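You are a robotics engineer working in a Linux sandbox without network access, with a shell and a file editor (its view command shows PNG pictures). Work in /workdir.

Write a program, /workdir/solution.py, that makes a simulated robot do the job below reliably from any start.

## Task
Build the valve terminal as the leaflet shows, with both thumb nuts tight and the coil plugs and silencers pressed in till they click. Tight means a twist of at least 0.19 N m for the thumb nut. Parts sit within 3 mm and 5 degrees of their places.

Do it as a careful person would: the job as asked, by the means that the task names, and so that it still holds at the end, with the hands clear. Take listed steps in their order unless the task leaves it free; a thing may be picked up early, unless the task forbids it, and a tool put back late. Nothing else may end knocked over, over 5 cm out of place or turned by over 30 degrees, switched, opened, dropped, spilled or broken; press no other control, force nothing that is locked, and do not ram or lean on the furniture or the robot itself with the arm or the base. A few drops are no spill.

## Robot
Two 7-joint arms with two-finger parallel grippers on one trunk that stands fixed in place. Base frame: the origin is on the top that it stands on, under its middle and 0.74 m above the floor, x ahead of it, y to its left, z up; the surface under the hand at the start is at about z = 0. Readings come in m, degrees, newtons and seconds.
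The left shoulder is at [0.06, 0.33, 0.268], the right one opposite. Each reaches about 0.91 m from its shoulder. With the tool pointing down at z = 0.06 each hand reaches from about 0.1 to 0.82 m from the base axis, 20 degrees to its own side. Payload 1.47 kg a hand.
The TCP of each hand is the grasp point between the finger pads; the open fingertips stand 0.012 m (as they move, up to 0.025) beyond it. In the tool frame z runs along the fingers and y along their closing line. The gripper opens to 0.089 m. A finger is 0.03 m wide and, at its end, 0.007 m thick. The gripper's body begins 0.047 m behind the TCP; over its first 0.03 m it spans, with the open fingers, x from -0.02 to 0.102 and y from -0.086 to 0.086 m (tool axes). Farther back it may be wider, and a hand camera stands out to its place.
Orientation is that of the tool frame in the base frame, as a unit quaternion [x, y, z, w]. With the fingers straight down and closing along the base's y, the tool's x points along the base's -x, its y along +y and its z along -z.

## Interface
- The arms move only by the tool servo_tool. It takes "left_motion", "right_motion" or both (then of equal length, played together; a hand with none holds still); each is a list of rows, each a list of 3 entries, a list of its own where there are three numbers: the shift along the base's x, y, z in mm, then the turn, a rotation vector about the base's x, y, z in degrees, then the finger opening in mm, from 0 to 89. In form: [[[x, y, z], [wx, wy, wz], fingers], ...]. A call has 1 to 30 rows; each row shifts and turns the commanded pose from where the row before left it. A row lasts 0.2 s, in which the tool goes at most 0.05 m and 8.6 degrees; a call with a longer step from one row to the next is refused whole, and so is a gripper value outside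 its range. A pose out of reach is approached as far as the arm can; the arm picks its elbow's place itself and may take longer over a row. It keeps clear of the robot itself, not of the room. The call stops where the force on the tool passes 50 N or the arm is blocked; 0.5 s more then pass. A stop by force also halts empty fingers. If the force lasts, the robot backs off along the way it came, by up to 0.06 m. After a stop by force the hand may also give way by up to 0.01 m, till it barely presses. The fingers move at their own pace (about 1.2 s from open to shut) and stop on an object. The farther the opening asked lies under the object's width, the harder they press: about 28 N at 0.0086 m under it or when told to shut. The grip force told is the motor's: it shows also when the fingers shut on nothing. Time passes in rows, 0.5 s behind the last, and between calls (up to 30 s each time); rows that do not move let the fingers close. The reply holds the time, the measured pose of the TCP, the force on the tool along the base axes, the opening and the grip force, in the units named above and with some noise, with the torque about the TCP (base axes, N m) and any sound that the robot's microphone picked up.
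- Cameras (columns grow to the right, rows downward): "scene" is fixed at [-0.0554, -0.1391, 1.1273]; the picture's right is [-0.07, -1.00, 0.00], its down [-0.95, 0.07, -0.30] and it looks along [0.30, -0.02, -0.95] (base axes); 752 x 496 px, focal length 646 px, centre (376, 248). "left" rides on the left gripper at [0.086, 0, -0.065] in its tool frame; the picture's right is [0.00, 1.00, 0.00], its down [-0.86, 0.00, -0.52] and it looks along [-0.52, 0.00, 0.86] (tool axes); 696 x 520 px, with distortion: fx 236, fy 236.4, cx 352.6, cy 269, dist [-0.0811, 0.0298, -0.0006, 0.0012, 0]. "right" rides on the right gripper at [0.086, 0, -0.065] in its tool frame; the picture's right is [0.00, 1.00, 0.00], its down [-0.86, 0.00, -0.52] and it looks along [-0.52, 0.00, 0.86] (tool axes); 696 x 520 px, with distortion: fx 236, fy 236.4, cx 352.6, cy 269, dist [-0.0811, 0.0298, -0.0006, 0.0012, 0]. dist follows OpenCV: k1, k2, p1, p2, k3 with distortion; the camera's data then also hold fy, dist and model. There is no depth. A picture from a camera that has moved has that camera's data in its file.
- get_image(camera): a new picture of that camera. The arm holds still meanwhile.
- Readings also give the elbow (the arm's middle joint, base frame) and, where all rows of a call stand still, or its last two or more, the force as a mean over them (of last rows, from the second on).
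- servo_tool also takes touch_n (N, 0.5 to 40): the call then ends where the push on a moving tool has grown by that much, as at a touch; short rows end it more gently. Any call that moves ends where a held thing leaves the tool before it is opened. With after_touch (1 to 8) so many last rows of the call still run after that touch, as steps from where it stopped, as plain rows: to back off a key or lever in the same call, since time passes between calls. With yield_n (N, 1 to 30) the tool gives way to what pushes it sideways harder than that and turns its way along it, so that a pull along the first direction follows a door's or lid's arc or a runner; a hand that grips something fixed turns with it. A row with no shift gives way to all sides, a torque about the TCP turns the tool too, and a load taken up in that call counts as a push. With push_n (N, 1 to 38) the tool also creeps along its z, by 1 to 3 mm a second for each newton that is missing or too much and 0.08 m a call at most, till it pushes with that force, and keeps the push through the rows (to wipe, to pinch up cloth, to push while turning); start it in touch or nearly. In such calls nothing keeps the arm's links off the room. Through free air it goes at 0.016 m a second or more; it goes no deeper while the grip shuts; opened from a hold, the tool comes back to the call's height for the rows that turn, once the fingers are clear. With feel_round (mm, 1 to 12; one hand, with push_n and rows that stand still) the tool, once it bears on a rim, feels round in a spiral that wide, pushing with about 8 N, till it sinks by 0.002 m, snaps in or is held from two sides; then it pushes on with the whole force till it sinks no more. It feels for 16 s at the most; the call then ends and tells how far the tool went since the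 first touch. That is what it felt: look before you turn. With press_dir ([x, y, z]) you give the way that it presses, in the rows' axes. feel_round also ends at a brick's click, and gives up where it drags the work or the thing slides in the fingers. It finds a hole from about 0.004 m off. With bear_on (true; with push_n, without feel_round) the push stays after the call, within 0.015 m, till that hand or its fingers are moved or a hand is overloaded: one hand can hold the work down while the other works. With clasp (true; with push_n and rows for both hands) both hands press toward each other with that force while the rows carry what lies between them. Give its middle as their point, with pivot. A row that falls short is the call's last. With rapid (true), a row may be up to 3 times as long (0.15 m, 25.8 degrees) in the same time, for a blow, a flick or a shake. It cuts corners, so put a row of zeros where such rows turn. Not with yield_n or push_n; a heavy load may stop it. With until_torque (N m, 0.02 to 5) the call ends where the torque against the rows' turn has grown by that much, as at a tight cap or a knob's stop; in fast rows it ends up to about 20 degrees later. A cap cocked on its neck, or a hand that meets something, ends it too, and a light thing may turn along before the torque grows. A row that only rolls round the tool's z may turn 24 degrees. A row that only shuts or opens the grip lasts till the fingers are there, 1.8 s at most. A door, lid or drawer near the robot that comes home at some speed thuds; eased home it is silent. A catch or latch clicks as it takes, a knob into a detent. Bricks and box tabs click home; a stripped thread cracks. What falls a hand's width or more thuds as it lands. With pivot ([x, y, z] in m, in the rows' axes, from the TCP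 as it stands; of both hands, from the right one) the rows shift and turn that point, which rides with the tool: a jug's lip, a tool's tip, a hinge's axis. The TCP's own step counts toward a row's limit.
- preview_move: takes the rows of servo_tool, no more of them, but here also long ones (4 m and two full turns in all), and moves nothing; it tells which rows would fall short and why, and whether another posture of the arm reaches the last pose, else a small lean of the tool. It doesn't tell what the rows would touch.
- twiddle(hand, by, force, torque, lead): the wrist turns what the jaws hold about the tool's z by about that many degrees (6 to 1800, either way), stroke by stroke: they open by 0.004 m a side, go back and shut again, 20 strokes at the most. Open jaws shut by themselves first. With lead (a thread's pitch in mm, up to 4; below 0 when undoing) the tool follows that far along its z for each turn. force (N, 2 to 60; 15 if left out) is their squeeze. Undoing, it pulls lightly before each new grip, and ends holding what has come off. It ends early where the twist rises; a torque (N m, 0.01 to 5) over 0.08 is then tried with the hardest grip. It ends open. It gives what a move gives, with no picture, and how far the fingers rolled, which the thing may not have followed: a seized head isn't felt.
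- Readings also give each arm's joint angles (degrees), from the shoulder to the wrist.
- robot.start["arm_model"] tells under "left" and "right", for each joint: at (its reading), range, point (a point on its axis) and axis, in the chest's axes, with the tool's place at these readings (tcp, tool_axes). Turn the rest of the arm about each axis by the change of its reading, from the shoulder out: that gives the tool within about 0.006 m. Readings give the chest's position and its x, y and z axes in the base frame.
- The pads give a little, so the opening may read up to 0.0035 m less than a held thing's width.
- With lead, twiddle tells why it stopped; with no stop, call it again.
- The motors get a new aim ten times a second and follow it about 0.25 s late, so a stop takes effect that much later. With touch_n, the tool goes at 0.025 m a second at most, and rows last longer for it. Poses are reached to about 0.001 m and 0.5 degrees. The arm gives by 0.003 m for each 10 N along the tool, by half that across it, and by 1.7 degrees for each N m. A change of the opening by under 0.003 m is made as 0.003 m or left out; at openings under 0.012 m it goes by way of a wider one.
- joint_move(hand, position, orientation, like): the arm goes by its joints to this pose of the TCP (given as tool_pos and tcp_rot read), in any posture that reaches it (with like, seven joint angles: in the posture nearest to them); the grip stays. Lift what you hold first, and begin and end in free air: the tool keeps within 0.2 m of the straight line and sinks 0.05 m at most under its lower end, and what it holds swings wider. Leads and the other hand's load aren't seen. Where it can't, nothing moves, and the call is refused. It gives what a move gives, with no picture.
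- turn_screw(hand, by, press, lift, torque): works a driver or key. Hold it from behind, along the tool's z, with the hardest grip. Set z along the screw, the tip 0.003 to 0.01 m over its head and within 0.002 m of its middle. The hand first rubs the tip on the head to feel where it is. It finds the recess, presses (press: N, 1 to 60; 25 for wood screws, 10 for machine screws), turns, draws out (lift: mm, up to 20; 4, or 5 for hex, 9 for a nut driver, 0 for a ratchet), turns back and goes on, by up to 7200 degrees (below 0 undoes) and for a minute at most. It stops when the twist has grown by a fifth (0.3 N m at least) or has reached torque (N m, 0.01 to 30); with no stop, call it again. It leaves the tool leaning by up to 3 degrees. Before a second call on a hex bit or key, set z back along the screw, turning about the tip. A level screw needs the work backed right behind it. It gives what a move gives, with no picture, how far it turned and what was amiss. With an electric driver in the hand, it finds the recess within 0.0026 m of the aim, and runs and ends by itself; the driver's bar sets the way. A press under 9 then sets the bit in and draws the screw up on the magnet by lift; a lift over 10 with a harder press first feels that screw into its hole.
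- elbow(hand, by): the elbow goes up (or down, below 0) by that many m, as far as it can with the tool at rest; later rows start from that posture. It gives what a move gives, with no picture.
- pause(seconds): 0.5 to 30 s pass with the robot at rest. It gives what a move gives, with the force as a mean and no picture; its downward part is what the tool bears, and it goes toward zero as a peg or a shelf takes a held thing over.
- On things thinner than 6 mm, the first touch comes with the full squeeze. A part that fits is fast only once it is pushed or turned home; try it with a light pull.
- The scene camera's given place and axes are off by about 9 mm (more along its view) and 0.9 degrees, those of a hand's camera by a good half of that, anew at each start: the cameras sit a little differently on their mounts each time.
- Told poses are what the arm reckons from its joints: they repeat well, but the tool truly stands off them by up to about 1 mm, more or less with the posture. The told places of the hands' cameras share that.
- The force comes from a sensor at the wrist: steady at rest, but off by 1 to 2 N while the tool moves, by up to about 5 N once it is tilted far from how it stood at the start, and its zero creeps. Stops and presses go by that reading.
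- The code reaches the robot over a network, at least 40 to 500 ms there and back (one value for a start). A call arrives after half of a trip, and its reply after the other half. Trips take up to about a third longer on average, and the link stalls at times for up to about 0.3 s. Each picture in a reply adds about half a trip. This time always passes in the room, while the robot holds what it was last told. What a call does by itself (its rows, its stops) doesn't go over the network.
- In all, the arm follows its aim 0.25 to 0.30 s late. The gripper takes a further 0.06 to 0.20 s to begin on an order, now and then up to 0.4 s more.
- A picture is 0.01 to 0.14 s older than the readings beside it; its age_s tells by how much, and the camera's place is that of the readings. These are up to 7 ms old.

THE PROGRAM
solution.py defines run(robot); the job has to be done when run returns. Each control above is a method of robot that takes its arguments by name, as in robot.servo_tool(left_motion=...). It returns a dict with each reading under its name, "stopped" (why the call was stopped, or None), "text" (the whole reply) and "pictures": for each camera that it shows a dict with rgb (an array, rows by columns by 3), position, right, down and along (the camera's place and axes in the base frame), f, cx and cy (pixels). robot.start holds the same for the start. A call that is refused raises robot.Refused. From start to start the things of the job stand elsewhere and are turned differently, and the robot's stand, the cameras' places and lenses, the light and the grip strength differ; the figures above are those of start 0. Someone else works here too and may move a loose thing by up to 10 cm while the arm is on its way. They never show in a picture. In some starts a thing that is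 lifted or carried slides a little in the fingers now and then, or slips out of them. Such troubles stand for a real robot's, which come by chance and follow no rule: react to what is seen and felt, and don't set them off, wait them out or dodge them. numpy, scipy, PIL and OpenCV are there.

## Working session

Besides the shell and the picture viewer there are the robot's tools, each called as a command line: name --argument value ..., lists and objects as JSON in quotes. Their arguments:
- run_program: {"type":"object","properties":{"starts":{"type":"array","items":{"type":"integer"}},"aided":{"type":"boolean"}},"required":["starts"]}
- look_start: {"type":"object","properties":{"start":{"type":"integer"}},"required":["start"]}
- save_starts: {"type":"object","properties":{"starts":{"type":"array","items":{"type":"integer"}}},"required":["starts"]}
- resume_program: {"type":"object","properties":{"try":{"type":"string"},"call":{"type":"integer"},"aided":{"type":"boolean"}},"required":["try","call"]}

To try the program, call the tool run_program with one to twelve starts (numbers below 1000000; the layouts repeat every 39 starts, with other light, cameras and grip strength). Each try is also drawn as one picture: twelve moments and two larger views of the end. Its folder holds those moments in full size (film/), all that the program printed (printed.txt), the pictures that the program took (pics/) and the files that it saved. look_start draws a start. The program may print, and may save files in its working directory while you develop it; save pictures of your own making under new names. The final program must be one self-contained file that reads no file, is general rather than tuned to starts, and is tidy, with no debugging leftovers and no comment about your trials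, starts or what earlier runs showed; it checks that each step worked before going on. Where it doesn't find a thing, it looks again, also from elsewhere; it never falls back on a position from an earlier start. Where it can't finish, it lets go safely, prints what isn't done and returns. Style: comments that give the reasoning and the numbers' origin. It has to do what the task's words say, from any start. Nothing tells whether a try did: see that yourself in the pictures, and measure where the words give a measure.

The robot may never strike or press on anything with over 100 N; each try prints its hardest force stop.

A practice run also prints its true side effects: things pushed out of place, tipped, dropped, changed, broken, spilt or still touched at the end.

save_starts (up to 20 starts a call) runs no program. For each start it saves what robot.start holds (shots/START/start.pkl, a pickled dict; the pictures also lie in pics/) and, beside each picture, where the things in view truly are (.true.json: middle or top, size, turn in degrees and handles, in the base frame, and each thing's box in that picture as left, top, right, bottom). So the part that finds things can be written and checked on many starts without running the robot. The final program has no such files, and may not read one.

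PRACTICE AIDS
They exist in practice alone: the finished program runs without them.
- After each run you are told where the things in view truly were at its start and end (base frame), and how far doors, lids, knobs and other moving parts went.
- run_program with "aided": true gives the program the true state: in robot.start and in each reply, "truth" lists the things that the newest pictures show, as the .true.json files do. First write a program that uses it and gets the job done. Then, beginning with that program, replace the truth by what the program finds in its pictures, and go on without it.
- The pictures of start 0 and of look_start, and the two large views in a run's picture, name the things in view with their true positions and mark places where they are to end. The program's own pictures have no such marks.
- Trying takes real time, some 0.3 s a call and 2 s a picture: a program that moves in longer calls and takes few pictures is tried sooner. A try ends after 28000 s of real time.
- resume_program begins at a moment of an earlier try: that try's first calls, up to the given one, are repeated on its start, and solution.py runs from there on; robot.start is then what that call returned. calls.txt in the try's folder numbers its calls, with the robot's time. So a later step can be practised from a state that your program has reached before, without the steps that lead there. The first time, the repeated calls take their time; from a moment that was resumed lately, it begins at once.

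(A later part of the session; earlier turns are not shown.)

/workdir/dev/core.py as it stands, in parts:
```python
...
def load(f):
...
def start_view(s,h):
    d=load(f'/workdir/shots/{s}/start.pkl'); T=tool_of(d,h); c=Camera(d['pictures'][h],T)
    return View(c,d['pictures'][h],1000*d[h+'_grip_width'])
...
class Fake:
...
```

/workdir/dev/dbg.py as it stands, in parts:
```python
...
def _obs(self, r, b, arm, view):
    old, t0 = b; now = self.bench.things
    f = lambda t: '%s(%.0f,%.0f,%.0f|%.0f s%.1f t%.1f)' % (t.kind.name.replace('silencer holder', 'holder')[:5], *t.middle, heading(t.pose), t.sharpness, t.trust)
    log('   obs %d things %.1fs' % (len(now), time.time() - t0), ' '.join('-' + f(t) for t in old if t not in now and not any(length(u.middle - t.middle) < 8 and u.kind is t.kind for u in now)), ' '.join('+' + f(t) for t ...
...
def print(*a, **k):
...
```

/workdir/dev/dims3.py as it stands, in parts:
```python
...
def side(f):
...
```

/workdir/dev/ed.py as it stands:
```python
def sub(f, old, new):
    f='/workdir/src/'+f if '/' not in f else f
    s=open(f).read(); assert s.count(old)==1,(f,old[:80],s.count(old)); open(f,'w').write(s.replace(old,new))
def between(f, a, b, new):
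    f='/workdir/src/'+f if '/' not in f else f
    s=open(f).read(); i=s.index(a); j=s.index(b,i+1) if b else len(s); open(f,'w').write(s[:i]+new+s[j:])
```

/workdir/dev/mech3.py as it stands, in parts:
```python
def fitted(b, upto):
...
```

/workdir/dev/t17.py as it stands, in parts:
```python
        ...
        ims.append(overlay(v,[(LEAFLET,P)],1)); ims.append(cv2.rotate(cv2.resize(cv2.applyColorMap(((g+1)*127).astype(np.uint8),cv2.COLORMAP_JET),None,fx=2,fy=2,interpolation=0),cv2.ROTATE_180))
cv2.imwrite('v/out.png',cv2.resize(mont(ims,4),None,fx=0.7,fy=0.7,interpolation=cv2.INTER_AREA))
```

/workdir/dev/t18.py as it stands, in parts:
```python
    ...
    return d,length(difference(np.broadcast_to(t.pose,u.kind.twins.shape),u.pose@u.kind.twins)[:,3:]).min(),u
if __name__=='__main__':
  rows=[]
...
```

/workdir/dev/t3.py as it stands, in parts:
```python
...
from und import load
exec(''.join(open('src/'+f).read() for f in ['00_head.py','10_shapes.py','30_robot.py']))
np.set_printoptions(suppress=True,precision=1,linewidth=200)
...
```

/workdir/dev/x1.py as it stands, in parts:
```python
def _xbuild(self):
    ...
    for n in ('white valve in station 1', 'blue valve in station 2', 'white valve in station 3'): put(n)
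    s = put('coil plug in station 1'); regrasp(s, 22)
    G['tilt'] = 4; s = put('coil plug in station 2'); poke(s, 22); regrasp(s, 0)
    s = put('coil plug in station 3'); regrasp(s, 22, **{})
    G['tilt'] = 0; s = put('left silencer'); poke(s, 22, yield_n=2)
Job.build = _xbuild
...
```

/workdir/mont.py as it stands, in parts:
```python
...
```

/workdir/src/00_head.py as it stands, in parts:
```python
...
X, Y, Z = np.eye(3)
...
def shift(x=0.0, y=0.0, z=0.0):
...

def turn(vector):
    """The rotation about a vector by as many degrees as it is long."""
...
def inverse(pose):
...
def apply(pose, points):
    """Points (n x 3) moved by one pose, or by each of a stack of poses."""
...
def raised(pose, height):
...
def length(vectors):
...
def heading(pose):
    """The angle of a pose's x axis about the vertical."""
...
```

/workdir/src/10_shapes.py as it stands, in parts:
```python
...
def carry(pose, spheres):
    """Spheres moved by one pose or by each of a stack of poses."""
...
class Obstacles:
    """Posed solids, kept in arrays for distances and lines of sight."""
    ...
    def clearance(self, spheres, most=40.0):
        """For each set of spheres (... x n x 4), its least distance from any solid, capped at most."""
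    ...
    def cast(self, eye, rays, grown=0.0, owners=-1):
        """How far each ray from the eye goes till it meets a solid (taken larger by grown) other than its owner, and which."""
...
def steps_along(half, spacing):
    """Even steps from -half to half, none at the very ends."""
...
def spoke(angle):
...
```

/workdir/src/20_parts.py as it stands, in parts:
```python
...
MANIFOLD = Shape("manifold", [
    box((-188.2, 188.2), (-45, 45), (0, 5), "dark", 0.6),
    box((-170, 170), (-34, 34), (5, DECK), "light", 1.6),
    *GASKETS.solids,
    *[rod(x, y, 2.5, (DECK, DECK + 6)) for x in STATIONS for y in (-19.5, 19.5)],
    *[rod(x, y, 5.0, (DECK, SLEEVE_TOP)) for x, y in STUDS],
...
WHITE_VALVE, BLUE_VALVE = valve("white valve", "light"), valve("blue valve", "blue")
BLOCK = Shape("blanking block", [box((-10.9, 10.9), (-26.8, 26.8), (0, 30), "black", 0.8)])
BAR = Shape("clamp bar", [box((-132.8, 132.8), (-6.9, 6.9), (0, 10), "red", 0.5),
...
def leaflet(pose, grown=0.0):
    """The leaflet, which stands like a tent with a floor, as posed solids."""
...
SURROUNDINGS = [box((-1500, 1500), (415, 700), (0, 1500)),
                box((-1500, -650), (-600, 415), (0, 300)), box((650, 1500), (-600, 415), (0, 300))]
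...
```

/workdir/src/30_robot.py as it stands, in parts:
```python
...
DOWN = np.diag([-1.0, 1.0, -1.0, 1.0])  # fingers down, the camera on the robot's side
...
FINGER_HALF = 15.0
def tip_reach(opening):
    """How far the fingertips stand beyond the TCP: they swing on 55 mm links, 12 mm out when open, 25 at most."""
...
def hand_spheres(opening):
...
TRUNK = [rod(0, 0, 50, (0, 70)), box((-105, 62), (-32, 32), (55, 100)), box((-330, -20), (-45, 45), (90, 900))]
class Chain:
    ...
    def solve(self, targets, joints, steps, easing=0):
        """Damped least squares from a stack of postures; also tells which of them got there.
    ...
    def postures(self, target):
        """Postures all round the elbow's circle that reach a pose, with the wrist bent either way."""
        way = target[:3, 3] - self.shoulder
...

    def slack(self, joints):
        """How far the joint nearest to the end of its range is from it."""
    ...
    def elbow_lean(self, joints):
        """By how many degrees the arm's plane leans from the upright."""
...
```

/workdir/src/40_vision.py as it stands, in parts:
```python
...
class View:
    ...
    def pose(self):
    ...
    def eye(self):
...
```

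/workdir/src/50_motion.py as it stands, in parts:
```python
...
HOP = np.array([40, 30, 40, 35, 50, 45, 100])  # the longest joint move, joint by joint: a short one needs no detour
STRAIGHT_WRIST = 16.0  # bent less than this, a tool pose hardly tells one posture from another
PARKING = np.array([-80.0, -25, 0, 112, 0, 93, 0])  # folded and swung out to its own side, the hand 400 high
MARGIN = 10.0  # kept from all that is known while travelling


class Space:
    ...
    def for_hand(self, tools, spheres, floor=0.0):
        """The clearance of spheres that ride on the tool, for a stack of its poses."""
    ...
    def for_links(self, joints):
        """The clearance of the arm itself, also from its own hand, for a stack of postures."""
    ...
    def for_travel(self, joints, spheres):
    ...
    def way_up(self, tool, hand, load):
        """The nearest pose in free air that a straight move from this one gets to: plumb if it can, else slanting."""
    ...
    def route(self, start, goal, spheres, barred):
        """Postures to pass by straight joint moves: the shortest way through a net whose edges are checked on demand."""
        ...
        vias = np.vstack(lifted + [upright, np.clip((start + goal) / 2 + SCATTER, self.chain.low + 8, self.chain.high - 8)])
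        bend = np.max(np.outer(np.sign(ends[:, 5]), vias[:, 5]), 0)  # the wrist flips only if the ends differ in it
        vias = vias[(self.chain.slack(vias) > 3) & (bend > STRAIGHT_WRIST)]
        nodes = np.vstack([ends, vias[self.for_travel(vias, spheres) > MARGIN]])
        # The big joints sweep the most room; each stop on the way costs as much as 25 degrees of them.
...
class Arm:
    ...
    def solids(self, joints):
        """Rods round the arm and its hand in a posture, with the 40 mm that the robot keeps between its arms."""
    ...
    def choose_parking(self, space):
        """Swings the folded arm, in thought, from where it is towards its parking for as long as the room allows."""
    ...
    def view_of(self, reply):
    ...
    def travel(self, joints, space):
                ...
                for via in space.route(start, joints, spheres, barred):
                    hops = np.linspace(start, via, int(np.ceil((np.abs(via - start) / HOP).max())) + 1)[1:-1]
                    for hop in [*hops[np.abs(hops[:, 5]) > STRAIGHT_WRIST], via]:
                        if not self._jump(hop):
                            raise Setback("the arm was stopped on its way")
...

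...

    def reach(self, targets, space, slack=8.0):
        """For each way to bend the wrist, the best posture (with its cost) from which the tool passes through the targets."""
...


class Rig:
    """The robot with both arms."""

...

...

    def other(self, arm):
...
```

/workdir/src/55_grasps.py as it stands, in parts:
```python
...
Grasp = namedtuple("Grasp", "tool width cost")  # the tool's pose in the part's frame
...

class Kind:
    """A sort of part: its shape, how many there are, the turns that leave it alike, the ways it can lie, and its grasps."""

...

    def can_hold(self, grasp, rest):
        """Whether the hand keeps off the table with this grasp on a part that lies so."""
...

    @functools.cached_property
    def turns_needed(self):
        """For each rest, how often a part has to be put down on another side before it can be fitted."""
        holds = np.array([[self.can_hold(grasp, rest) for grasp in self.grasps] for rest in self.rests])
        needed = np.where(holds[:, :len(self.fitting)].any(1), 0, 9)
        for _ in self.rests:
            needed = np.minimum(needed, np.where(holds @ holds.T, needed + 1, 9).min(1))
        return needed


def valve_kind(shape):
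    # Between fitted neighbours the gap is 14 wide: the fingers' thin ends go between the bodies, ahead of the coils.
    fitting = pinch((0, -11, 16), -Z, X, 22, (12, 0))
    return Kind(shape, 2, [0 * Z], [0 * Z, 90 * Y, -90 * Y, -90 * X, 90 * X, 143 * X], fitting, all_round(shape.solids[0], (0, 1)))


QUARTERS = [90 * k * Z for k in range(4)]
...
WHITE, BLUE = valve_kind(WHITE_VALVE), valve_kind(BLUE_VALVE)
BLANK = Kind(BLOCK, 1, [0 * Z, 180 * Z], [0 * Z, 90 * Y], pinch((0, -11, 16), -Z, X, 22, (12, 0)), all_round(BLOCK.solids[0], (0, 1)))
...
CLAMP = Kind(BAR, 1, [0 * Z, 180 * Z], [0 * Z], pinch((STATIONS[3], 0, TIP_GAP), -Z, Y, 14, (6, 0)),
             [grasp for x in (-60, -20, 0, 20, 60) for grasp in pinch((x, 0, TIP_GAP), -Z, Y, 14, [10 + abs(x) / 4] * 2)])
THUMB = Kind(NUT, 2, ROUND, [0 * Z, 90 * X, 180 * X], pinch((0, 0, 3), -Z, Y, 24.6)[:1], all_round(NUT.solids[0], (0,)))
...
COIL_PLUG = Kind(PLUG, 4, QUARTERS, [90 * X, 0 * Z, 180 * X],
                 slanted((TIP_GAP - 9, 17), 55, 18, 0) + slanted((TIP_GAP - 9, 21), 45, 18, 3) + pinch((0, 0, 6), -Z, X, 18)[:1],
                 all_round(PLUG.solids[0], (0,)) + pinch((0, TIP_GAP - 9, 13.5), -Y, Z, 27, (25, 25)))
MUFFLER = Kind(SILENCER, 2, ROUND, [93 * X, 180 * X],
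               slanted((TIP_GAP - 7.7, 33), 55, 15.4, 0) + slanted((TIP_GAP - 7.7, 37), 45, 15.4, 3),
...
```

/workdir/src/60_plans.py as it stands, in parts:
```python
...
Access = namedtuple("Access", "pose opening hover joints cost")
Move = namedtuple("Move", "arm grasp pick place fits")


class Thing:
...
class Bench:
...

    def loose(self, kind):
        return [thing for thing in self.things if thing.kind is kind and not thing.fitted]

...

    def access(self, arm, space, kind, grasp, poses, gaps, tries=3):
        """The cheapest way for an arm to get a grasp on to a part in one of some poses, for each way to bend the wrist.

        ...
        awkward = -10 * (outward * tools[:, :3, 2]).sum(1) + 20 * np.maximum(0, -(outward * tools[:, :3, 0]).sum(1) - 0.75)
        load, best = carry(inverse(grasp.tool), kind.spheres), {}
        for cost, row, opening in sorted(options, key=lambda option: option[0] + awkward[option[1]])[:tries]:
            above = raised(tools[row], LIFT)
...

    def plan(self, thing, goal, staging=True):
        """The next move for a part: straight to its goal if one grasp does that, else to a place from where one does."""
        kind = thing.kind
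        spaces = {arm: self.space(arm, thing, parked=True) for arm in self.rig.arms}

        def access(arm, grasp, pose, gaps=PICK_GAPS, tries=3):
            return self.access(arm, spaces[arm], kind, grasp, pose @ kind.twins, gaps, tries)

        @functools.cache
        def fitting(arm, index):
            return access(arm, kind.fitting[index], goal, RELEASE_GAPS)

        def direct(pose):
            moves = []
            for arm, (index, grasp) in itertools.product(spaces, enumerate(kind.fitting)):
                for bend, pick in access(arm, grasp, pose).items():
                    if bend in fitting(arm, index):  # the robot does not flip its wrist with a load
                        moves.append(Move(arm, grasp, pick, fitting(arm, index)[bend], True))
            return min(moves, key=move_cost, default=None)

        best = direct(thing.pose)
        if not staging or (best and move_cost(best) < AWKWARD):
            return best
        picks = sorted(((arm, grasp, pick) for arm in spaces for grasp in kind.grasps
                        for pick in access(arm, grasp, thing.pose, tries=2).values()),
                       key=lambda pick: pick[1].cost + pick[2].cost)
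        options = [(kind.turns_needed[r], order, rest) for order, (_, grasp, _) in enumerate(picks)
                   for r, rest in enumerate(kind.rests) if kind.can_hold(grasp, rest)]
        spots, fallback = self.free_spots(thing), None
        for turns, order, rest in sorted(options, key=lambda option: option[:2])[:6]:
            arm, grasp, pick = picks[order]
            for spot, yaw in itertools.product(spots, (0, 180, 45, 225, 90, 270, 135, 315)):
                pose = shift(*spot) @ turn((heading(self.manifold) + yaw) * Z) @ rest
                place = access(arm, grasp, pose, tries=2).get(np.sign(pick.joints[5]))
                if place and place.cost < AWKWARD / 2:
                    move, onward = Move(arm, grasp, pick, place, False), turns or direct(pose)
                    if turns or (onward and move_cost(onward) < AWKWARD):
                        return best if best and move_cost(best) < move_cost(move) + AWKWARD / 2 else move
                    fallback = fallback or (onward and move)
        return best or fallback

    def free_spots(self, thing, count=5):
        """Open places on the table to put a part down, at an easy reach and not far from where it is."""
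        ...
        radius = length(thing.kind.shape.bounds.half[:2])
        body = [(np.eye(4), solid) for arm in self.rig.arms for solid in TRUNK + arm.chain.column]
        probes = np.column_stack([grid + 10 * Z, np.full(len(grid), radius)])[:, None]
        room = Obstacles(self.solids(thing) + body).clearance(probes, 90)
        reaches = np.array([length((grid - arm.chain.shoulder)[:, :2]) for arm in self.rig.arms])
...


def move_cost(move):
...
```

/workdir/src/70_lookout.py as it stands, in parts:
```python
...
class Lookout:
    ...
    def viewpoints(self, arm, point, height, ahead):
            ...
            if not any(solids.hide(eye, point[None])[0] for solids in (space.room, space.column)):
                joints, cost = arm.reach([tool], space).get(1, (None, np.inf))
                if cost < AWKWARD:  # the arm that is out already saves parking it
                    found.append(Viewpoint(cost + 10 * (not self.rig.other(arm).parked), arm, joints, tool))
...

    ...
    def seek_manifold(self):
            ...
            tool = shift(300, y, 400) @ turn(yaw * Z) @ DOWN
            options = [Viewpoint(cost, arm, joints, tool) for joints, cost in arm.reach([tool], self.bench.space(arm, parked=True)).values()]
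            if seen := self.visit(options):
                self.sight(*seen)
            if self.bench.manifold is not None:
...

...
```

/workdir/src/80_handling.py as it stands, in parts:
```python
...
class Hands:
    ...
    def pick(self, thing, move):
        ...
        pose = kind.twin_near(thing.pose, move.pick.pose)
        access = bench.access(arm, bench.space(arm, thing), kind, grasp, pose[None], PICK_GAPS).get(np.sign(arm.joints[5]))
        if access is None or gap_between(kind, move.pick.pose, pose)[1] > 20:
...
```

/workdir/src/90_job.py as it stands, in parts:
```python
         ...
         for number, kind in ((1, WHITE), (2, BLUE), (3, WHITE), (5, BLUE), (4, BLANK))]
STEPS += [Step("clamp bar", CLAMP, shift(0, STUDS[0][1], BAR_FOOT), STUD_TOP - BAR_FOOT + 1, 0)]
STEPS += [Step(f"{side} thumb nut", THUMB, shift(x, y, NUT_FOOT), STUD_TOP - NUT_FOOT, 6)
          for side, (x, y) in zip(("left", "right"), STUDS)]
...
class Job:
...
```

```bash
cd /workdir && cat > dev/simplan.py <<'E'
from core import *
KN={'blanking block':BLANK,'clamp bar':CLAMP,'thumb nut':THUMB,'coil plug':COIL_PLUG,'silencer':MUFFLER,'silencer holder':STAND}
def layout(s,rng):
    rig=Rig(Fake(load(f'/workdir/shots/{s}/start.pkl'))); b=Bench(rig); lo=Lookout(b)
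    f=f'/workdir/shots/{s}/M.pkl'
    if os.path.exists(f): b.manifold=load(f)
    else:
        runs=sorted(glob.glob(f'/workdir/runs/*_start{s}/cal.pkl'))
        if runs: b.manifold=load(runs[-1])[0]
        else:
            for a in rig.arms: lo.sight(a,a.view_of(rig.robot.start))
        pickle.dump(b.manifold,open(f,'wb'))
    T={}
    for g in glob.glob(f'/workdir/shots/{s}/pics/*.true.json'):
        for t in json.load(open(g))['things']: T[t['name'],tuple(t['centre'])]=t
    b.fixtures=[(b.manifold,x) for x in SURROUNDINGS]; vs=list(rng.permutation(4)); tent=None
    for t in T.values():
        c=1000*np.array(t['centre']); n=t['name']; P=shift(c[0],c[1],0)@turn(t['yaw']*Z)
        if n=='leaflet': tent=P; continue
        k=KN.get(n) or (WHITE,BLUE)[vs.pop()%2]
        if k is COIL_PLUG: P=P@turn(90*Z)
        if k is MUFFLER: P=P@turn(rng.uniform(0,360)*Z)
        P=P@k.rests[0]; m=apply(P,k.shape.middle); P=shift(*((c-m)*(1,1,0)))@P
        b.things.append(Thing(k,P))
    if tent is None: tent=b.manifold@shift(0,265,0)
    b.fixtures+=leaflet(tent,6)
    for a in rig.arms: a.choose_parking(b.space(a,parked=True)); a.joints=a.parking
    return rig,b
def free(b,t,P,margin=0.5):
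    body=[(np.eye(4),s) for a in b.rig.arms for s in TRUNK+a.chain.column]
    return Obstacles(b.solids(t)+body).clearance(carry(P,t.kind.spheres))>margin
def disturb(b,t,rng,fall,radius=100):
    for _ in range(100):
        r=rng.integers(len(t.kind.rests)) if fall else 0
        d=radius*np.sqrt(rng.random())*spoke(rng.uniform(0,7))
        P=shift(*(t.middle*(1,1,0)+d))@turn(rng.uniform(0,360)*Z)@t.kind.rests[r]
        if free(b,t,P) and abs(apply(inverse(b.manifold),P[:3,3])[1])<360: t.pose=P; return r
def drive(b,m,check):
    if not check: return True
    a=m.arm; o=b.rig.other(a); o.joints=o.parking
    try:
        b.space(a).route(a.joints,m.pick.joints,hand_spheres(m.pick.opening),set())
        th=check; load_=carry(inverse(m.grasp.tool),th.kind.spheres)
        b.space(a,th).route(m.pick.joints,m.place.joints,np.vstack([hand_spheres(m.grasp.width),load_]),set())
    except Setback: return False
    a.joints=m.place.joints; return True
def job(s,seed,mode,verbose=False,routes=True):
    rng=np.random.default_rng(seed); rig,b=layout(s,rng); out=[]
    for step in STEPS:
        goal=b.manifold@step.place; things=sorted(b.loose(step.kind),key=lambda t:length(t.middle-goal[:3,3]))
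        if not things: continue
        r=0
        if mode: things=things[:1]; r=disturb(b,things[0],rng,mode=='fall')
        p0=things[0].middle; t0=time.time(); moves=[]; ok=False
        for n in range(5):
            t,m=choose(b,things,goal)
            if m is None: break
            if not drive(b,m,routes and t):
                moves.append('noroute'); b.barred.append((m.arm.side,m.pick.pose@m.grasp.tool)); continue
            moves.append('%s%s%s %.0f+%.0f+%.0f'%(m.arm.side[0],'F' if m.pick.joints[5]<0 else '','' if m.fits else '>',m.grasp.cost,m.pick.cost,m.place.cost))
            if m.fits: ok=True; break
            t.pose=m.place.pose; things=[t]
        t=t or things[0]; t.pose,t.fitted=goal,True; b.barred.clear()
        out.append((s,step.kind.name,r,ok,moves,time.time()-t0,p0))
        if verbose or not ok or len(moves)>2 or time.time()-t0>25: print(s,seed,step.name,'rest',r,p0.round(),apply(inverse(b.manifold),p0).round(),ok,moves,'%.1fs'%(time.time()-t0),flush=True)
    return out
def choose(b,things,goal):
    plans=[(t,b.plan(t,goal,staging=False)) for t in things]
    plans=sorted(((t,m) for t,m in plans if m and move_cost(m)<AWKWARD),key=lambda p:move_cost(p[1]))
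    for t,m in itertools.chain(plans,((t,b.plan(t,goal)) for t in things)):
        if m: return t,m
    return None,None
if __name__=='__main__':
    mode=sys.argv[1] if sys.argv[1]!='-' else None; R=[]
    for s in eval(sys.argv[2]): R+=job(s,int(sys.argv[3])+s,mode,len(sys.argv)>4)
    import collections
    print('n',len(R),'fail',sum(not r[3] for r in R),'moves',collections.Counter(len(r[4]) for r in R),'flipped',sum('F' in m for r in R for m in r[4]),'noroute',sum(m=='noroute' for r in R for m in r[4]),'time %.1f max %.1f'%(np.mean([r[5] for r in R]),max(r[5] for r in R)))
    pickle.dump(R,open('/tmp/R_%s_%s.pkl'%(mode,sys.argv[2].replace(' ','')),'wb'))
E
export OMP_NUM_THREADS=1 OPENBLAS_NUM_THREADS=1; cd /workdir; (timeout 560 python dev/simplan.py - "range(0,20,2)" 0 > /tmp/a.txt 2>&1 & timeout 560 python dev/simplan.py - "range(1,20,2)" 0 > /tmp/b.txt 2>&1; wait); cat /tmp/a.txt /tmp/b.txt
```

```text
0 0 right silencer rest 0 [ 186. -337.    8.] [ 107. -115.    8.] False [] 11.1s
2 2 clamp bar rest 0 [228.  60.   5.] [ 10. -72.   5.] False [] 0.2s
12 12 right silencer rest 0 [244. 138.   8.] [ 34. -59.   8.] False [] 0.9s
14 14 clamp bar rest 0 [233.  66.   5.] [  2. -73.   5.] False [] 0.1s
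18 18 coil plug in station 5 rest 0 [357. 114.   9.] [56. 55.  9.] False [] 0.4s
n 140 fail 5 moves Counter({1: 91, 2: 44, 0: 5}) flipped 3 noroute 0 time 2.4 max 11.1
1 1 right silencer rest 0 [377.  78.   8.] [-7. 77.  8.] False [] 0.9s
3 3 clamp bar rest 0 [239. 142.   5.] [-72. -62.   5.] False [] 0.2s
5 5 clamp bar rest 0 [ 362. -178.    5.] [-53.  61.   5.] False [] 0.1s
11 11 clamp bar rest 0 [277. 271.   5.] [-199.  -21.    5.] False [] 8.9s
13 13 right silencer rest 0 [395.   1.   8.] [69. 98.  8.] False [] 0.7s
15 15 clamp bar rest 0 [304. 263.   5.] [-32. -71.   5.] False [] 0.1s
15 15 coil plug in station 2 rest 0 [157.  64.   9.] [213. -35.   9.] True ['r> 12+19+22', 'l> 3+7+16', 'l 0+16+11'] 29.3s
15 15 left silencer rest 0 [ 348. -171.    8.] [246. 266.   8.] False ['noroute', 'noroute', 'noroute'] 33.2s
17 17 coil plug in station 3 rest 0 [  84. -226.    9.] [ 295. -217.    9.] True ['noroute', 'r> 19+32+24', 'l 3+26+22'] 16.3s
17 17 coil plug in station 5 rest 0 [  84. -226.    9.] [ 295. -217.    9.] False ['noroute'] 11.6s
n 138 fail 8 moves Counter({1: 96, 2: 33, 0: 6, 3: 3}) flipped 1 noroute 5 time 2.8 max 33.2
```

```bash
cd /workdir && cat > dev/t30.py <<'E'
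from simplan import *
for s in range(20):
    rig,b=layout(s,np.random.default_rng(0)); out=[]
    for t in b.things:
        if t.kind is MUFFLER: 
            m=apply(inverse(b.manifold),t.middle)
            if abs(m[0])<230 and abs(m[1])<90: out.append('sil at %s'%m[:2].round())
            continue
        sp=carry(t.pose,np.column_stack([t.kind.shape.edge_points,np.zeros(len(t.kind.shape.edge_points))]))
        dm=Obstacles((b.manifold,x) for x in MANIFOLD.solids).clearance(sp)
        do=Obstacles(x for o in b.things if o is not t and o.kind is not MUFFLER for x in o.solids).clearance(sp)
        dl=Obstacles(b.fixtures).clearance(sp,60)
        dc=Obstacles([(np.eye(4), x) for a in b.rig.arms for x in TRUNK+a.chain.column]).clearance(sp,60)
        if dm<16: out.append('%s M%.0f'%(t.kind.name[:7],dm))
        if do<16: out.append('%s O%.0f'%(t.kind.name[:7],do))
        if dl<30: out.append('%s L%.0f'%(t.kind.name[:7],dl))
        if dc<40: out.append('%s C%.0f'%(t.kind.name[:7],dc))
    print(s,'cal' if glob.glob(f'runs/*_start{s}/cal.pkl') else '   ',b.manifold[:2,3].round(),round(heading(b.manifold)),out)
E
export OMP_NUM_THREADS=1 OPENBLAS_NUM_THREADS=1; python dev/t30.py; grep -A12 "PICK clamp" runs/022_start6/log.txt | cut -c1-150
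```

```text
0 cal [ 301. -230.] -90 ['blue va M3', 'clamp b C18', 'thumb n M6']
1 cal [300.  71.] -90 ['blue va L20', 'blue va C35', 'clamp b M12', 'sil at [-7. 77.]']
2 cal [300.  70.] -90 ['blue va M3', 'white v M0', 'clamp b M5']
3 cal [301.  70.] -90 ['blue va M3', 'clamp b M2', 'thumb n M12']
4 cal [300.  70.] -90 ['thumb n M8', 'sil at [ 71. -61.]', 'silence L24']
5 cal [ 301. -231.] -90 ['white v C28', 'clamp b M2']
6 cal [250.  70.] -90 ['clamp b M7', 'coil pl M5']
7 cal [300. 120.] -90 ['white v M2', 'clamp b C11', 'coil pl M14']
8 cal [ 300. -129.] -90 ['blue va M7', 'blue va L27', 'clamp b C38']
9 cal [300.  70.] -90 ['clamp b M3', 'sil at [215. -84.]']
10     [296. 121.] -90 ['clamp b C39', 'thumb n M8']
11     [297.  72.] -90 ['clamp b M4', 'clamp b C34', 'thumb n M10', 'thumb n C30']
12     [303. 172.] -90 ['clamp b C27', 'sil at [ 34. -59.]', 'coil pl L29']
13     [297.  71.] -90 ['blue va C19', 'white v L17', 'clamp b M7', 'thumb n L23', 'coil pl C27']
14     [306.  68.] -90 ['clamp b M6', 'thumb n M0']
15 cal [332. 190.] -135 ['clamp b M9', 'coil pl M16']
16 cal [249. -80.] -90 ['blankin C12', 'clamp b M3']
17     [301.  70.] -90 ['white v C31', 'sil at [91. 78.]', 'coil pl C30', 'coil pl C35']
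18     [302. 171.] -90 ['blue va M15', 'white v M10', 'white v L29', 'coil pl M1', 'coil pl C39']
19     [302.  73.] -90 ['blue va L13', 'white v M8', 'coil pl M5']
PICK clamp bar [331. 172.   5.] right fits cost 0 1 19 real 520
  #245 491s servo r  [237.9  34.  117.2] F [ 0.5 -0.4  0.1] w 34.0 q [  64   -4    2  142   -7   40 -109]   
  #246 492s joint r  [237.9  34.1 167.5] F [ 0.5 -0.2  0.2] w 34.0 q [  63   -9    3  138   -5   49 -111]   dq 0.4
  #247 494s joint r  [288.6 129.1 153.2] F [ 0.4 -0.7  0. ] w 34.0 q [ 62  12   3 115  -3  52 -64]   dq 1.7
  #248 496s joint r  [338.4 207.5 102.4] F [ 0.7 -0.2 -0.3] w 34.0 q [ 65  33  -3  92   2  55 -18]   dq 2.8
  #249 PIC 042_r by look_again
   obs 15 things 0.5s  +clamp(333,174,5|-100 s1.2 t2.5)
  #250 499s servo r  [339.  209.4 102.1] F [ 0.4 -0.3 -0.4] w 34.0 q [ 65  34  -3  91   2  55 -18]   
  #251 502s servo r {'touch_n': 8} [338.9 209.6  52.5] F [ 0.5 -0.3 -0.4] w 34.0 q [ 64  38  -2  93   2  49 -18]   
  #252 504s servo r {'touch_n': 8} [339.  209.8  27.1] F [ 0.2 -0.4 -0.1] w 34.0 q [ 64  41  -2  93   2  46 -18]   
  #253 PIC 043_r by pick
   low 0.98 [-0.19 -0.01 -0.09] truth [('mp bar', array([-0.4, -0.3,  0. ]), 80.0, 0)]
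  #254 506s servo r  [339.  209.8  27.2] F [ 0.1 -0.3 -0.2] w 13.9 q [ 64  41  -2  93   2  46 -18]   
```

```bash
cd /workdir && cp -r src /tmp/src_bak1 && python - <<'E'
import sys; sys.path.insert(0,'dev')
from ed import *
between('55_grasps.py','    def can_hold','def valve_kind','''    @functools.cached_property
    def holds(self):
        """For each rest and each grasp, whether the hand keeps off the table."""
        placed = [carry(np.array(self.rests)[:, None] @ self.twins @ grasp.tool, hand_spheres(grasp.width)) for grasp in self.grasps]
        return np.column_stack([(spheres[..., 2] - spheres[..., 3]).min(-1).max(-1) > 0.4 for spheres in placed])

    @functools.cached_property
    def turns_needed(self):
        """For each rest, how often a part has to be put down on another side before it can be fitted."""
        needed = np.where(self.holds[:, :len(self.fitting)].any(1), 0, 9)
        for _ in self.rests:
            needed = np.minimum(needed, np.where(self.holds @ self.holds.T, needed + 1, 9).min(1))
        return needed


''')
between('60_plans.py','    def plan(self','    def free_spots','''    def plan(self, thing, goal, staging=True):
        """The next move for a part: straight to its goal if one grasp does that, else to a place from where it gets there."""
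        kind = thing.kind
        spaces = {arm: self.space(arm, thing, parked=True) for arm in self.rig.arms}
        # A part's way leads from stop to stop: "here", "goal", or a rest on an open spot of the table.
        stops = {(rest, tuple(spot), yaw): shift(*spot) @ turn((heading(self.manifold) + yaw) * Z) @ kind.rests[rest]
                 for spot in self.free_spots(thing) for yaw in (0, 180, 45, 225, 90, 270, 135, 315) for rest in range(len(kind.rests))}
        poses = {"here": thing.pose, "goal": goal, **stops}

        @functools.cache
        def access(arm, index, stop):
            gaps = RELEASE_GAPS if stop == "goal" else PICK_GAPS
            return self.access(arm, spaces[arm], kind, kind.grasps[index], poses[stop] @ kind.twins, gaps)

        def move(arm, index, start, end):
            if access(arm, index, start) and access(arm, index, end):
                return Move(arm, kind.grasps[index], access(arm, index, start), access(arm, index, end), end == "goal")
            return None

        @functools.cache
        def onward(start, put_downs, limit):
            """The first move of a way with so many put-downs, on which nothing but the first pick is more awkward than the limit."""
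            if not put_downs:
                moves = [move(arm, index, start, "goal") for arm in spaces for index in range(len(kind.fitting))]
                return min((each for each in moves if each and move_cost(each) < limit), key=move_cost, default=None)
            useful = kind.holds & (kind.turns_needed < put_downs)[:, None]
            picks = [(kind.grasps[index].cost + pick.cost, arm, index) for arm in spaces for index in np.flatnonzero(useful.any(0))
                     if (pick := access(arm, index, start)) and (start == "here" or pick.cost < limit / 2)]
            for _, arm, index in sorted(picks, key=lambda pick: pick[0])[:4]:
                for end in stops:
                    first = useful[end[0], index] and move(arm, index, start, end)
                    if first and first.place.cost < limit / 2 and onward(end, put_downs - 1, limit):
                        return first
            return None

        direct = onward("here", 0, np.inf)
        if not staging or (direct and move_cost(direct) < AWKWARD):
            return direct
        if direct:
            staged = onward("here", 1, AWKWARD)
            return staged if staged and move_cost(staged) + AWKWARD / 2 < move_cost(direct) else direct
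        ways = (onward("here", put_downs, limit) for put_downs in (1, 2, 3) for limit in (AWKWARD, 2 * AWKWARD))
        return next(filter(None, ways), None)

''')
sub('60_plans.py','''"""The cheapest way for an arm to get a grasp on to a part in one of some poses, for each way to bend the wrist.''','''"""The cheapest way for an arm to get a grasp on to a part in one of some poses, or None.''')
between('60_plans.py','        load, best = carry','    def plan(self','''        load, found = carry(inverse(grasp.tool), kind.spheres), []
        for cost, row, opening in sorted(options, key=lambda option: option[0] + awkward[option[1]])[:3]:
            above = raised(tools[row], LIFT)
            hover = space.way_up(above, hand_spheres(opening), load)
            if posture := hover is not None and arm.reach([hover, above, tools[row]], space):
                found.append(Access(poses[row], opening, hover, posture.joints, cost + posture.cost))
        return min(found, key=lambda access: access.cost, default=None)

''')
sub('60_plans.py','poses, gaps, tries=3)','poses, gaps)')
between('50_motion.py','    def reach(self','class Rig','''    def reach(self, targets, space):
        """The easiest posture from which the tool passes through the targets, or None."""
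        joints = self.chain.postures(targets[0])
        first, cost = joints, np.zeros(len(joints))
        for target in targets:
            if len(joints):
                joints, arrived = self.chain.solve(target, joints, 8)
                room, spare = space.for_links(joints), self.chain.slack(joints)
                # The servo moves the elbow a little on its own, so postures with room to spare are better.
                cramp = np.maximum(0, 30 - spare) + np.maximum(0, 35 - room) + np.maximum(0, 30 - joints[:, 5])
                cost = cost + cramp / len(targets)
                good = arrived & (spare > 8) & (room > MARGIN) & (joints[:, 5] > STRAIGHT_WRIST)
                first, joints, cost = first[good], joints[good], cost[good]
        if not len(joints):
            return None
        # The servo favours an upright elbow; a wrist that is rolled far takes a wide swing to get to.
        cost = cost + 0.25 * np.abs(self.chain.elbow_lean(first)) + 0.01 * length(first - self.joints)
        cost = cost + 0.1 * np.maximum(0, np.abs(first[:, [2, 4]]) - 60).sum(1)
        return Posture(first[cost.argmin()], cost.min())


''')
sub('50_motion.py','''MARGIN = 10.0  # kept from all that is known while travelling
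''','''MARGIN = 10.0  # kept from all that is known while travelling
Posture = namedtuple("Posture", "joints cost")
''')
sub('50_motion.py','''        bend = np.max(np.outer(np.sign(ends[:, 5]), vias[:, 5]), 0)  # the wrist flips only if the ends differ in it
        vias = vias[(self.chain.slack(vias) > 3) & (bend > STRAIGHT_WRIST)]
''','''        vias = vias[(self.chain.slack(vias) > 3) & (vias[:, 5] > STRAIGHT_WRIST)]
''')
sub('50_motion.py','''                    hops = np.linspace(start, via, int(np.ceil((np.abs(via - start) / HOP).max())) + 1)[1:-1]
                    for hop in [*hops[np.abs(hops[:, 5]) > STRAIGHT_WRIST], via]:
''','''                    for hop in np.linspace(start, via, int(np.ceil((np.abs(via - start) / HOP).max())) + 1)[1:]:
''')
sub('30_robot.py','reach a pose, with the wrist bent either way.','reach a pose.')
sub('70_lookout.py','''                joints, cost = arm.reach([tool], space).get(1, (None, np.inf))
''','''                joints, cost = arm.reach([tool], space) or (None, np.inf)
''')
sub('70_lookout.py','''            options = [Viewpoint(cost, arm, joints, tool) for joints, cost in arm.reach([tool], self.bench.space(arm, parked=True)).values()]
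            if seen := self.visit(options):
''','''            posture = arm.reach([tool], self.bench.space(arm, parked=True))
            if seen := posture and self.visit([Viewpoint(posture.cost, arm, posture.joints, tool)]):
''')
sub('80_handling.py','PICK_GAPS).get(np.sign(arm.joints[5]))','PICK_GAPS)')
sub('dev/simplan.py','''        if k is MUFFLER: P=P@turn(rng.uniform(0,360)*Z)
        P=P@k.rests[0]; m=apply(P,k.shape.middle); P=shift(*((c-m)*(1,1,0)))@P
        b.things.append(Thing(k,P))
''','''        P0=P
        for _ in range(50):
            if k is MUFFLER: P=P0@turn(rng.uniform(0,360)*Z)
            P=P@k.rests[0]; m=apply(P,k.shape.middle); P=shift(*((c-m)*(1,1,0)))@P
            if k is not MUFFLER or free(b,Thing(k,P),P): break
        b.things.append(Thing(k,P))
''')
E
export OMP_NUM_THREADS=1 OPENBLAS_NUM_THREADS=1; (timeout 570 python dev/simplan.py - "range(0,20,2)" 0 > /tmp/a.txt 2>&1 & timeout 570 python dev/simplan.py - "range(1,20,2)" 0 > /tmp/b.txt 2>&1; wait); cat /tmp/a.txt /tmp/b.txt
```

```text
0 0 right silencer rest 0 [ 186. -337.    8.] [ 107. -115.    8.] False [] 1.2s
2 2 clamp bar rest 0 [228.  60.   5.] [ 10. -72.   5.] False [] 0.2s
4 4 right silencer rest 0 [239.  -1.   8.] [ 71. -61.   8.] False [] 0.9s
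12 12 right silencer rest 0 [244. 138.   8.] [ 34. -59.   8.] False [] 0.9s
14 14 clamp bar rest 0 [233.  66.   5.] [  2. -73.   5.] False [] 0.3s
18 18 coil plug in station 5 rest 0 [357. 114.   9.] [56. 55.  9.] False [] 0.2s
n 140 fail 6 moves Counter({1: 88, 2: 46, 0: 6}) flipped 0 noroute 0 time 2.2 max 9.7
1 1 right silencer rest 0 [377.  78.   8.] [-7. 77.  8.] False [] 0.7s
3 3 clamp bar rest 0 [239. 142.   5.] [-72. -62.   5.] False [] 0.1s
5 5 clamp bar rest 0 [ 362. -178.    5.] [-53.  61.   5.] False [] 0.1s
11 11 clamp bar rest 0 [277. 271.   5.] [-199.  -21.    5.] False [] 0.2s
13 13 right silencer rest 0 [395.   1.   8.] [69. 98.  8.] False [] 0.7s
15 15 clamp bar rest 0 [304. 263.   5.] [-32. -71.   5.] False [] 0.1s
15 15 coil plug in station 2 rest 0 [157.  64.   9.] [213. -35.   9.] True ['r> 12+18+33', 'l> 3+7+16', 'l 0+16+11'] 27.4s
15 15 left silencer rest 0 [ 348. -171.    8.] [246. 266.   8.] False ['noroute', 'noroute', 'noroute', 'noroute'] 24.0s
17 17 coil plug in station 3 rest 0 [  84. -226.    9.] [ 295. -217.    9.] True ['noroute', 'r> 19+32+24', 'l 3+26+22'] 4.8s
17 17 coil plug in station 5 rest 0 [  84. -226.    9.] [ 295. -217.    9.] False ['noroute'] 2.1s
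n 138 fail 8 moves Counter({1: 95, 2: 34, 0: 6, 3: 2, 4: 1}) flipped 0 noroute 6 time 2.4 max 27.4
```

```bash
cd /workdir && python - <<'E'
import sys; sys.path.insert(0,'dev')
from ed import *
sub('60_plans.py','poses, gaps)','poses, gaps, tries=3)')
sub('60_plans.py','awkward[option[1]])[:3]','awkward[option[1]])[:tries]')
sub('60_plans.py','''Move = namedtuple("Move", "arm grasp pick place fits")
''','''Move = namedtuple("Move", "arm grasp pick place fits")
Drag = namedtuple("Drag", "arm access way cost")
''')
sub('60_plans.py','''    def free_spots(self''','''    def plan_drag(self, thing):
        """For a part that no grasp gets at, a way to slide it into the open with the shut fingertips on its top; or None."""
        shape, own = thing.kind.shape, Obstacles(thing.solids)
        along = thing.pose[:3, shape.bounds.half.argmax()] * shape.bounds.half.max() * (1, 1, 0)
        tops = [eye - own.cast(eye, -Z[None])[0][0] * Z for eye in thing.middle + 100 * Z + np.outer((0, -0.4, 0.4), along)]
        tools = np.array([shift(*(top + Z)) @ turn(yaw * Z) @ touch for top in tops if np.isfinite(top).all()
                          for yaw in heading(self.manifold) + np.arange(0, 360, 30) for touch in TOUCHES])
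        ways = np.array([far * spoke(angle) for far in (20, 40, 60) for angle in steps_along(np.pi, 0.4)])
        slides = np.array([[shift(*(share * way)) for share in np.linspace(0, 1, 9)] for way in ways])
        room = self.obstacles(thing).clearance(carry(slides @ thing.pose, thing.kind.spheres), 90)
        gain = np.where((room >= np.minimum(room[:, :1] - 0.3, 4)).all(1), room[:, -1] - room[:, 0] - 0.1 * length(ways), 0)
        drags = []
        for arm in self.rig.arms:
            space = self.space(arm, parked=True)
            access = self.access(arm, space, thing.kind, Grasp(np.eye(4), 0, 0), tools, (0,), tries=60)
            for k in np.argsort(-gain)[:12] if access else ():
                path = slides[k] @ access.pose
                passable = gain[k] > 3 and self.space(arm, thing, parked=True).for_hand(path, hand_spheres(0)).min() > 0.4
                if passable and arm.reach([access.hover, access.pose, path[-1]], space):
                    drags.append(Drag(arm, access, ways[k], access.cost - gain[k]))
                    break
        return min(drags, key=lambda drag: drag.cost, default=None)

    def free_spots(self''')
sub('60_plans.py','''        body = [(np.eye(4), solid) for arm in self.rig.arms for solid in TRUNK + arm.chain.column]
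        probes''','''        probes''')
sub('60_plans.py','Obstacles(self.solids(thing) + body).clearance(probes, 90)','self.obstacles(thing).clearance(probes, 90)')
sub('60_plans.py','''    def loose(self''','''    def obstacles(self, thing):
        """All that a part on the table can meet, the robot's trunk and columns included."""
        body = TRUNK + [solid for arm in self.rig.arms for solid in arm.chain.column]
        return Obstacles(self.solids(thing) + [(np.eye(4), solid) for solid in body])

    def loose(self''')
sub('55_grasps.py','''class Kind:''','''# Ways to set the shut fingertips on a point: upright with their middle or one end, or leaning with their lowest edge.
TOUCHES = [DOWN @ turn(lean) @ shift(-x, -y, -tip_reach(0)) for lean, x, y in
           [(0 * X, x, 0) for x in (0, -10, 10)] + [(angle * X, 0, 7 * np.sign(angle)) for angle in (-45, -25, 25, 45)]
           + [(angle * Y, -FINGER_HALF * np.sign(angle), 0) for angle in (-25, 25, 45)]]


class Kind:''')
sub('dev/simplan.py','''            if m is None: break
''','''            if m is None:
                t=things[0]; d=b.plan_drag(t)
                if not d: break
                d.arm.joints=d.arm.parking; b.rig.other(d.arm).joints=b.rig.other(d.arm).parking
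                try: b.space(d.arm).route(d.arm.joints,d.access.joints,hand_spheres(0),set())
                except Setback: moves.append('noroute-drag'); b.barred.append((d.arm.side,d.access.pose)); continue
                t.pose=shift(*d.way)@t.pose; moves.append('drag %s %s lean %.0f c%.0f'%(d.arm.side[0],d.way.round(),np.degrees(np.arccos(-d.access.pose[2,2])),d.access.cost)); continue
''')
sub('dev/simplan.py',"or len(moves)>2 or","or len(moves)>2 or 'drag' in str(moves) or")
E
cat > dev/t31.py <<'E'
from simplan import *
for T in TOUCHES:
    c=carry(T,hand_spheres(0)); print((c[:,2]-c[:,3]).min().round(2), T[:3,2], T[:3,0])
E
export OMP_NUM_THREADS=1 OPENBLAS_NUM_THREADS=1; python dev/t31.py; (timeout 570 python dev/simplan.py - "[0,2,4,12,14,18,17]" 0 > /tmp/a.txt 2>&1 & timeout 570 python dev/simplan.py - "[1,3,5,11,13,15]" 0 > /tmp/b.txt 2>&1; wait); cat /tmp/a.txt /tmp/b.txt
```

```text
0.0 [ 0.  0. -1.] [-1.  0.  0.]
0.0 [ 0.  0. -1.] [-1.  0.  0.]
0.0 [ 0.  0. -1.] [-1.  0.  0.]
0.0 [ 0.    0.71 -0.71] [-1.  0.  0.]
0.0 [ 0.    0.42 -0.91] [-1.  0.  0.]
0.0 [ 0.   -0.42 -0.91] [-1.  0.  0.]
0.0 [ 0.   -0.71 -0.71] [-1.  0.  0.]
0.0 [ 0.42  0.   -0.91] [-0.91  0.   -0.42]
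0.0 [-0.42  0.   -0.91] [-0.91  0.    0.42]
0.0 [-0.71  0.   -0.71] [-0.71  0.    0.71]
0 0 right silencer rest 0 [ 186. -337.    8.] [ 107. -115.    8.] True ['drag r [-12. -59.   0.] lean 45 c22', 'r> 19+36+2', 'r 3+2+14'] 12.5s
2 2 clamp bar rest 0 [228.  60.   5.] [ 10. -72.   5.] True ['drag l [-11.  17.   0.] lean 25 c12', 'r 6+28+12'] 9.9s
4 4 right silencer rest 0 [239.  -1.   8.] [ 71. -61.   8.] True ['drag r [-33. -50.   0.] lean 25 c13', 'l> 12+2+6', 'l 3+18+8'] 13.0s
12 12 right silencer rest 0 [244. 138.   8.] [ 34. -59.   8.] True ['drag r [-59.  12.   0.] lean 0 c13', 'l 3+18+2'] 6.2s
14 14 clamp bar rest 0 [233.  66.   5.] [  2. -73.   5.] True ['drag l [-22.  33.   0.] lean 25 c12', 'r 6+5+12'] 10.2s
18 18 coil plug in station 5 rest 0 [357. 114.   9.] [56. 55.  9.] True ['drag r [ 33. -22.   0.] lean 45 c11', 'l> 19+2+2', 'l 0+6+4'] 11.4s
17 17 coil plug in station 3 rest 0 [  84. -226.    9.] [ 295. -217.    9.] True ['noroute', 'r> 19+32+24', 'l 3+26+22'] 8.7s
17 17 coil plug in station 5 rest 0 [  84. -226.    9.] [ 295. -217.    9.] True ['noroute', 'drag l [12. 59.  0.] lean 45 c16', 'l 0+6+5'] 10.9s
n 98 fail 0 moves Counter({1: 63, 2: 30, 3: 5}) flipped 0 noroute 2 time 2.9 max 13.0
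1 1 right silencer rest 0 [377.  78.   8.] [-7. 77.  8.] False ['drag r [11. 17.  0.] lean 25 c10', 'drag r [ 11. -17.   0.] lean 25 c11'] 26.3s
3 3 clamp bar rest 0 [239. 142.   5.] [-72. -62.   5.] True ['drag r [-22.  33.   0.] lean 0 c14', 'r 0+11+14'] 12.3s
5 5 clamp bar rest 0 [ 362. -178.    5.] [-53.  61.   5.] False [] 8.3s
11 11 clamp bar rest 0 [277. 271.   5.] [-199.  -21.    5.] True ['drag r [-4. 20.  0.] lean 45 c11', 'r 0+2+14'] 11.5s
13 13 right silencer rest 0 [395.   1.   8.] [69. 98.  8.] True ['drag r [  8. -39.   0.] lean 45 c10', 'r> 25+13+5', 'l 3+9+2'] 11.4s
15 15 clamp bar rest 0 [304. 263.   5.] [-32. -71.   5.] True ['drag l [-33.  50.   0.] lean 45 c11', 'r 0+12+17'] 11.8s
15 15 coil plug in station 2 rest 0 [157.  64.   9.] [213. -35.   9.] True ['r> 12+18+33', 'l> 3+7+16', 'l 0+16+11'] 26.9s
15 15 left silencer rest 0 [ 348. -171.    8.] [246. 266.   8.] False ['noroute', 'noroute', 'noroute', 'noroute', 'noroute-drag'] 35.7s
n 83 fail 3 moves Counter({1: 53, 2: 26, 3: 2, 0: 1, 5: 1}) flipped 0 noroute 4 time 3.9 max 35.7
```

```bash
cd /workdir && cat > dev/t32.py <<'E'
from simplan import *
def top(b,extra=()):
    im=np.full((420,640,3),255,np.uint8); Mi=inverse(b.manifold)
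    def px(p): q=apply(Mi,p); return np.column_stack([320+q[:,0]*0.55,200-q[:,1]*0.55]).astype(np.int32)
    body=[(np.eye(4), x) for a in b.rig.arms for x in TRUNK+a.chain.column]
    for P,s in b.solids()[3:]+body:
        c=np.array(list(itertools.product((-1,1),repeat=3)))*s.half+s.centre if not s.is_rod else np.array([s.centre+s.half[0]*spoke(a)+e*s.half[2]*Z for a in np.arange(0,6.3,0.4) for e in (-1,1)])
        col={'red':(0,0,255),'blue':(255,0,0),'orange':(0,140,255),'brown':(20,70,140),'brass':(0,180,200),'black':(0,0,0)}.get(s.colour,(130,130,130))
        cv2.polylines(im,[cv2.convexHull(px(apply(P,c)))],True,col,1)
    return im
if __name__=='__main__':
    ims=[]
    for s in eval(sys.argv[1]):
        rig,b=layout(s,np.random.default_rng(s)); im=top(b); cv2.putText(im,str(s),(5,20),0,0.7,(0,0,0),2); ims.append(im)
    cv2.imwrite('v/out.png',np.vstack([np.hstack(ims[i:i+2]) for i in range(0,len(ims),2)]))
E
export OMP_NUM_THREADS=1 OPENBLAS_NUM_THREADS=1; python dev/t32.py "[1,5,15,17]"
```

```text
(no output)
```

View /workdir/v/out.png

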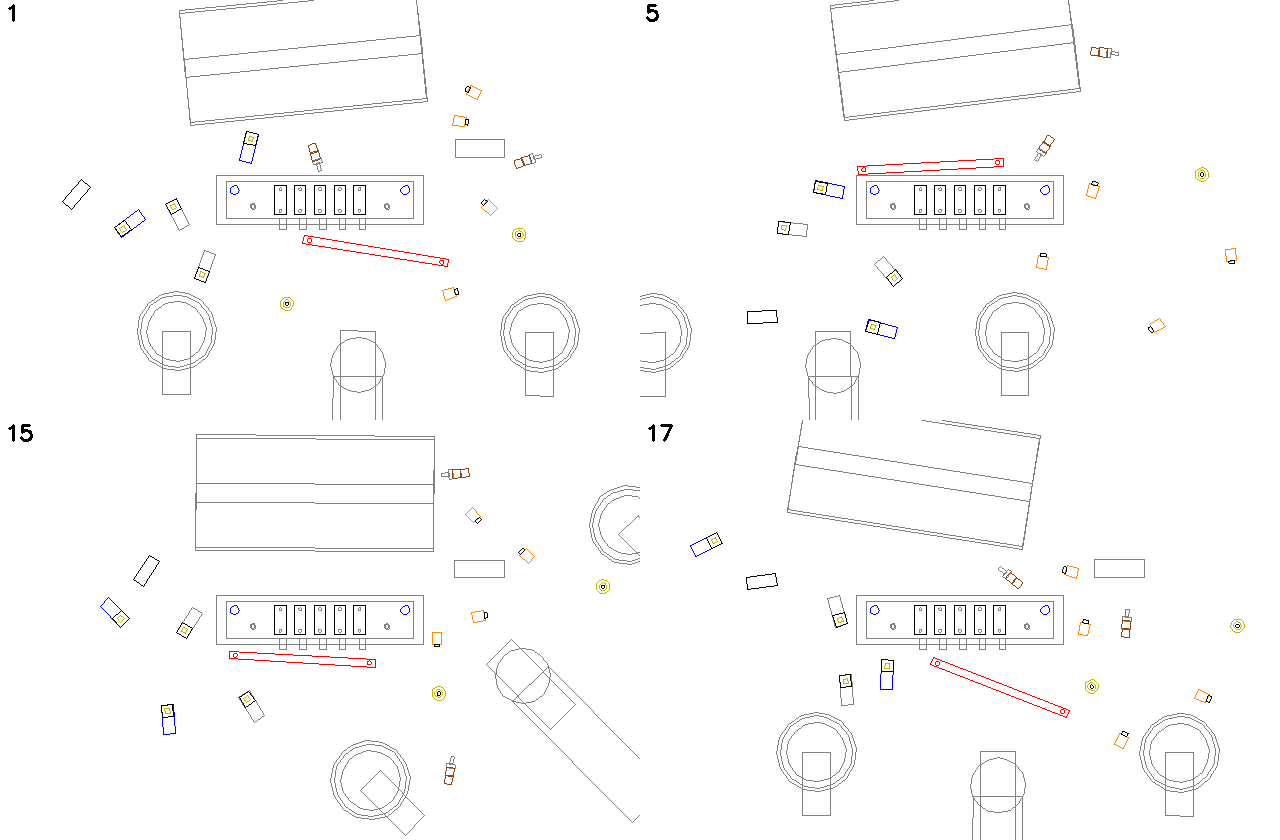

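```bash
cd /workdir && cat > dev/t33.py <<'E'
from simplan import *
for s,kind,p in ((15,MUFFLER,(348,-171,8)),(17,COIL_PLUG,(84,-226,9))):
    rig,b=layout(s,np.random.default_rng(s)); t=min(b.things,key=lambda t:length(t.middle-p))
    step=[x for x in STEPS if x.kind is kind][0]; m=b.plan(t,b.manifold@step.place); a=m.arm
    print(s,a.side,m.fits,m.pick.joints.round(),m.pick.cost,m.pick.hover[:3,2],m.pick.hover[:3,3],m.place.joints.round())
    load_=carry(inverse(m.grasp.tool),t.kind.spheres)
    for sp,sph,q0,q1 in ((b.space(a),hand_spheres(m.pick.opening),a.parking,m.pick.joints),(b.space(a,t),np.vstack([hand_spheres(m.grasp.width),load_]),m.pick.joints,m.place.joints)):
        E=np.array([q0,q1]); print(' ends',sp.for_travel(E,sph),sp.for_links(E))
        try: print(sp.route(q0,q1,sph,set()).round())
        except Setback as e: print(e)
E
export OMP_NUM_THREADS=1 OPENBLAS_NUM_THREADS=1; python dev/t33.py
```

```text
Traceback (most recent call last):
  File "/workdir/dev/t33.py", line 4, in <module>
    step=[x for x in STEPS if x.kind is kind][0]; m=b.plan(t,b.manifold@step.place); a=m.arm
                                                                                       ^^^^^
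AttributeError: 'NoneType' object has no attribute 'arm'
```

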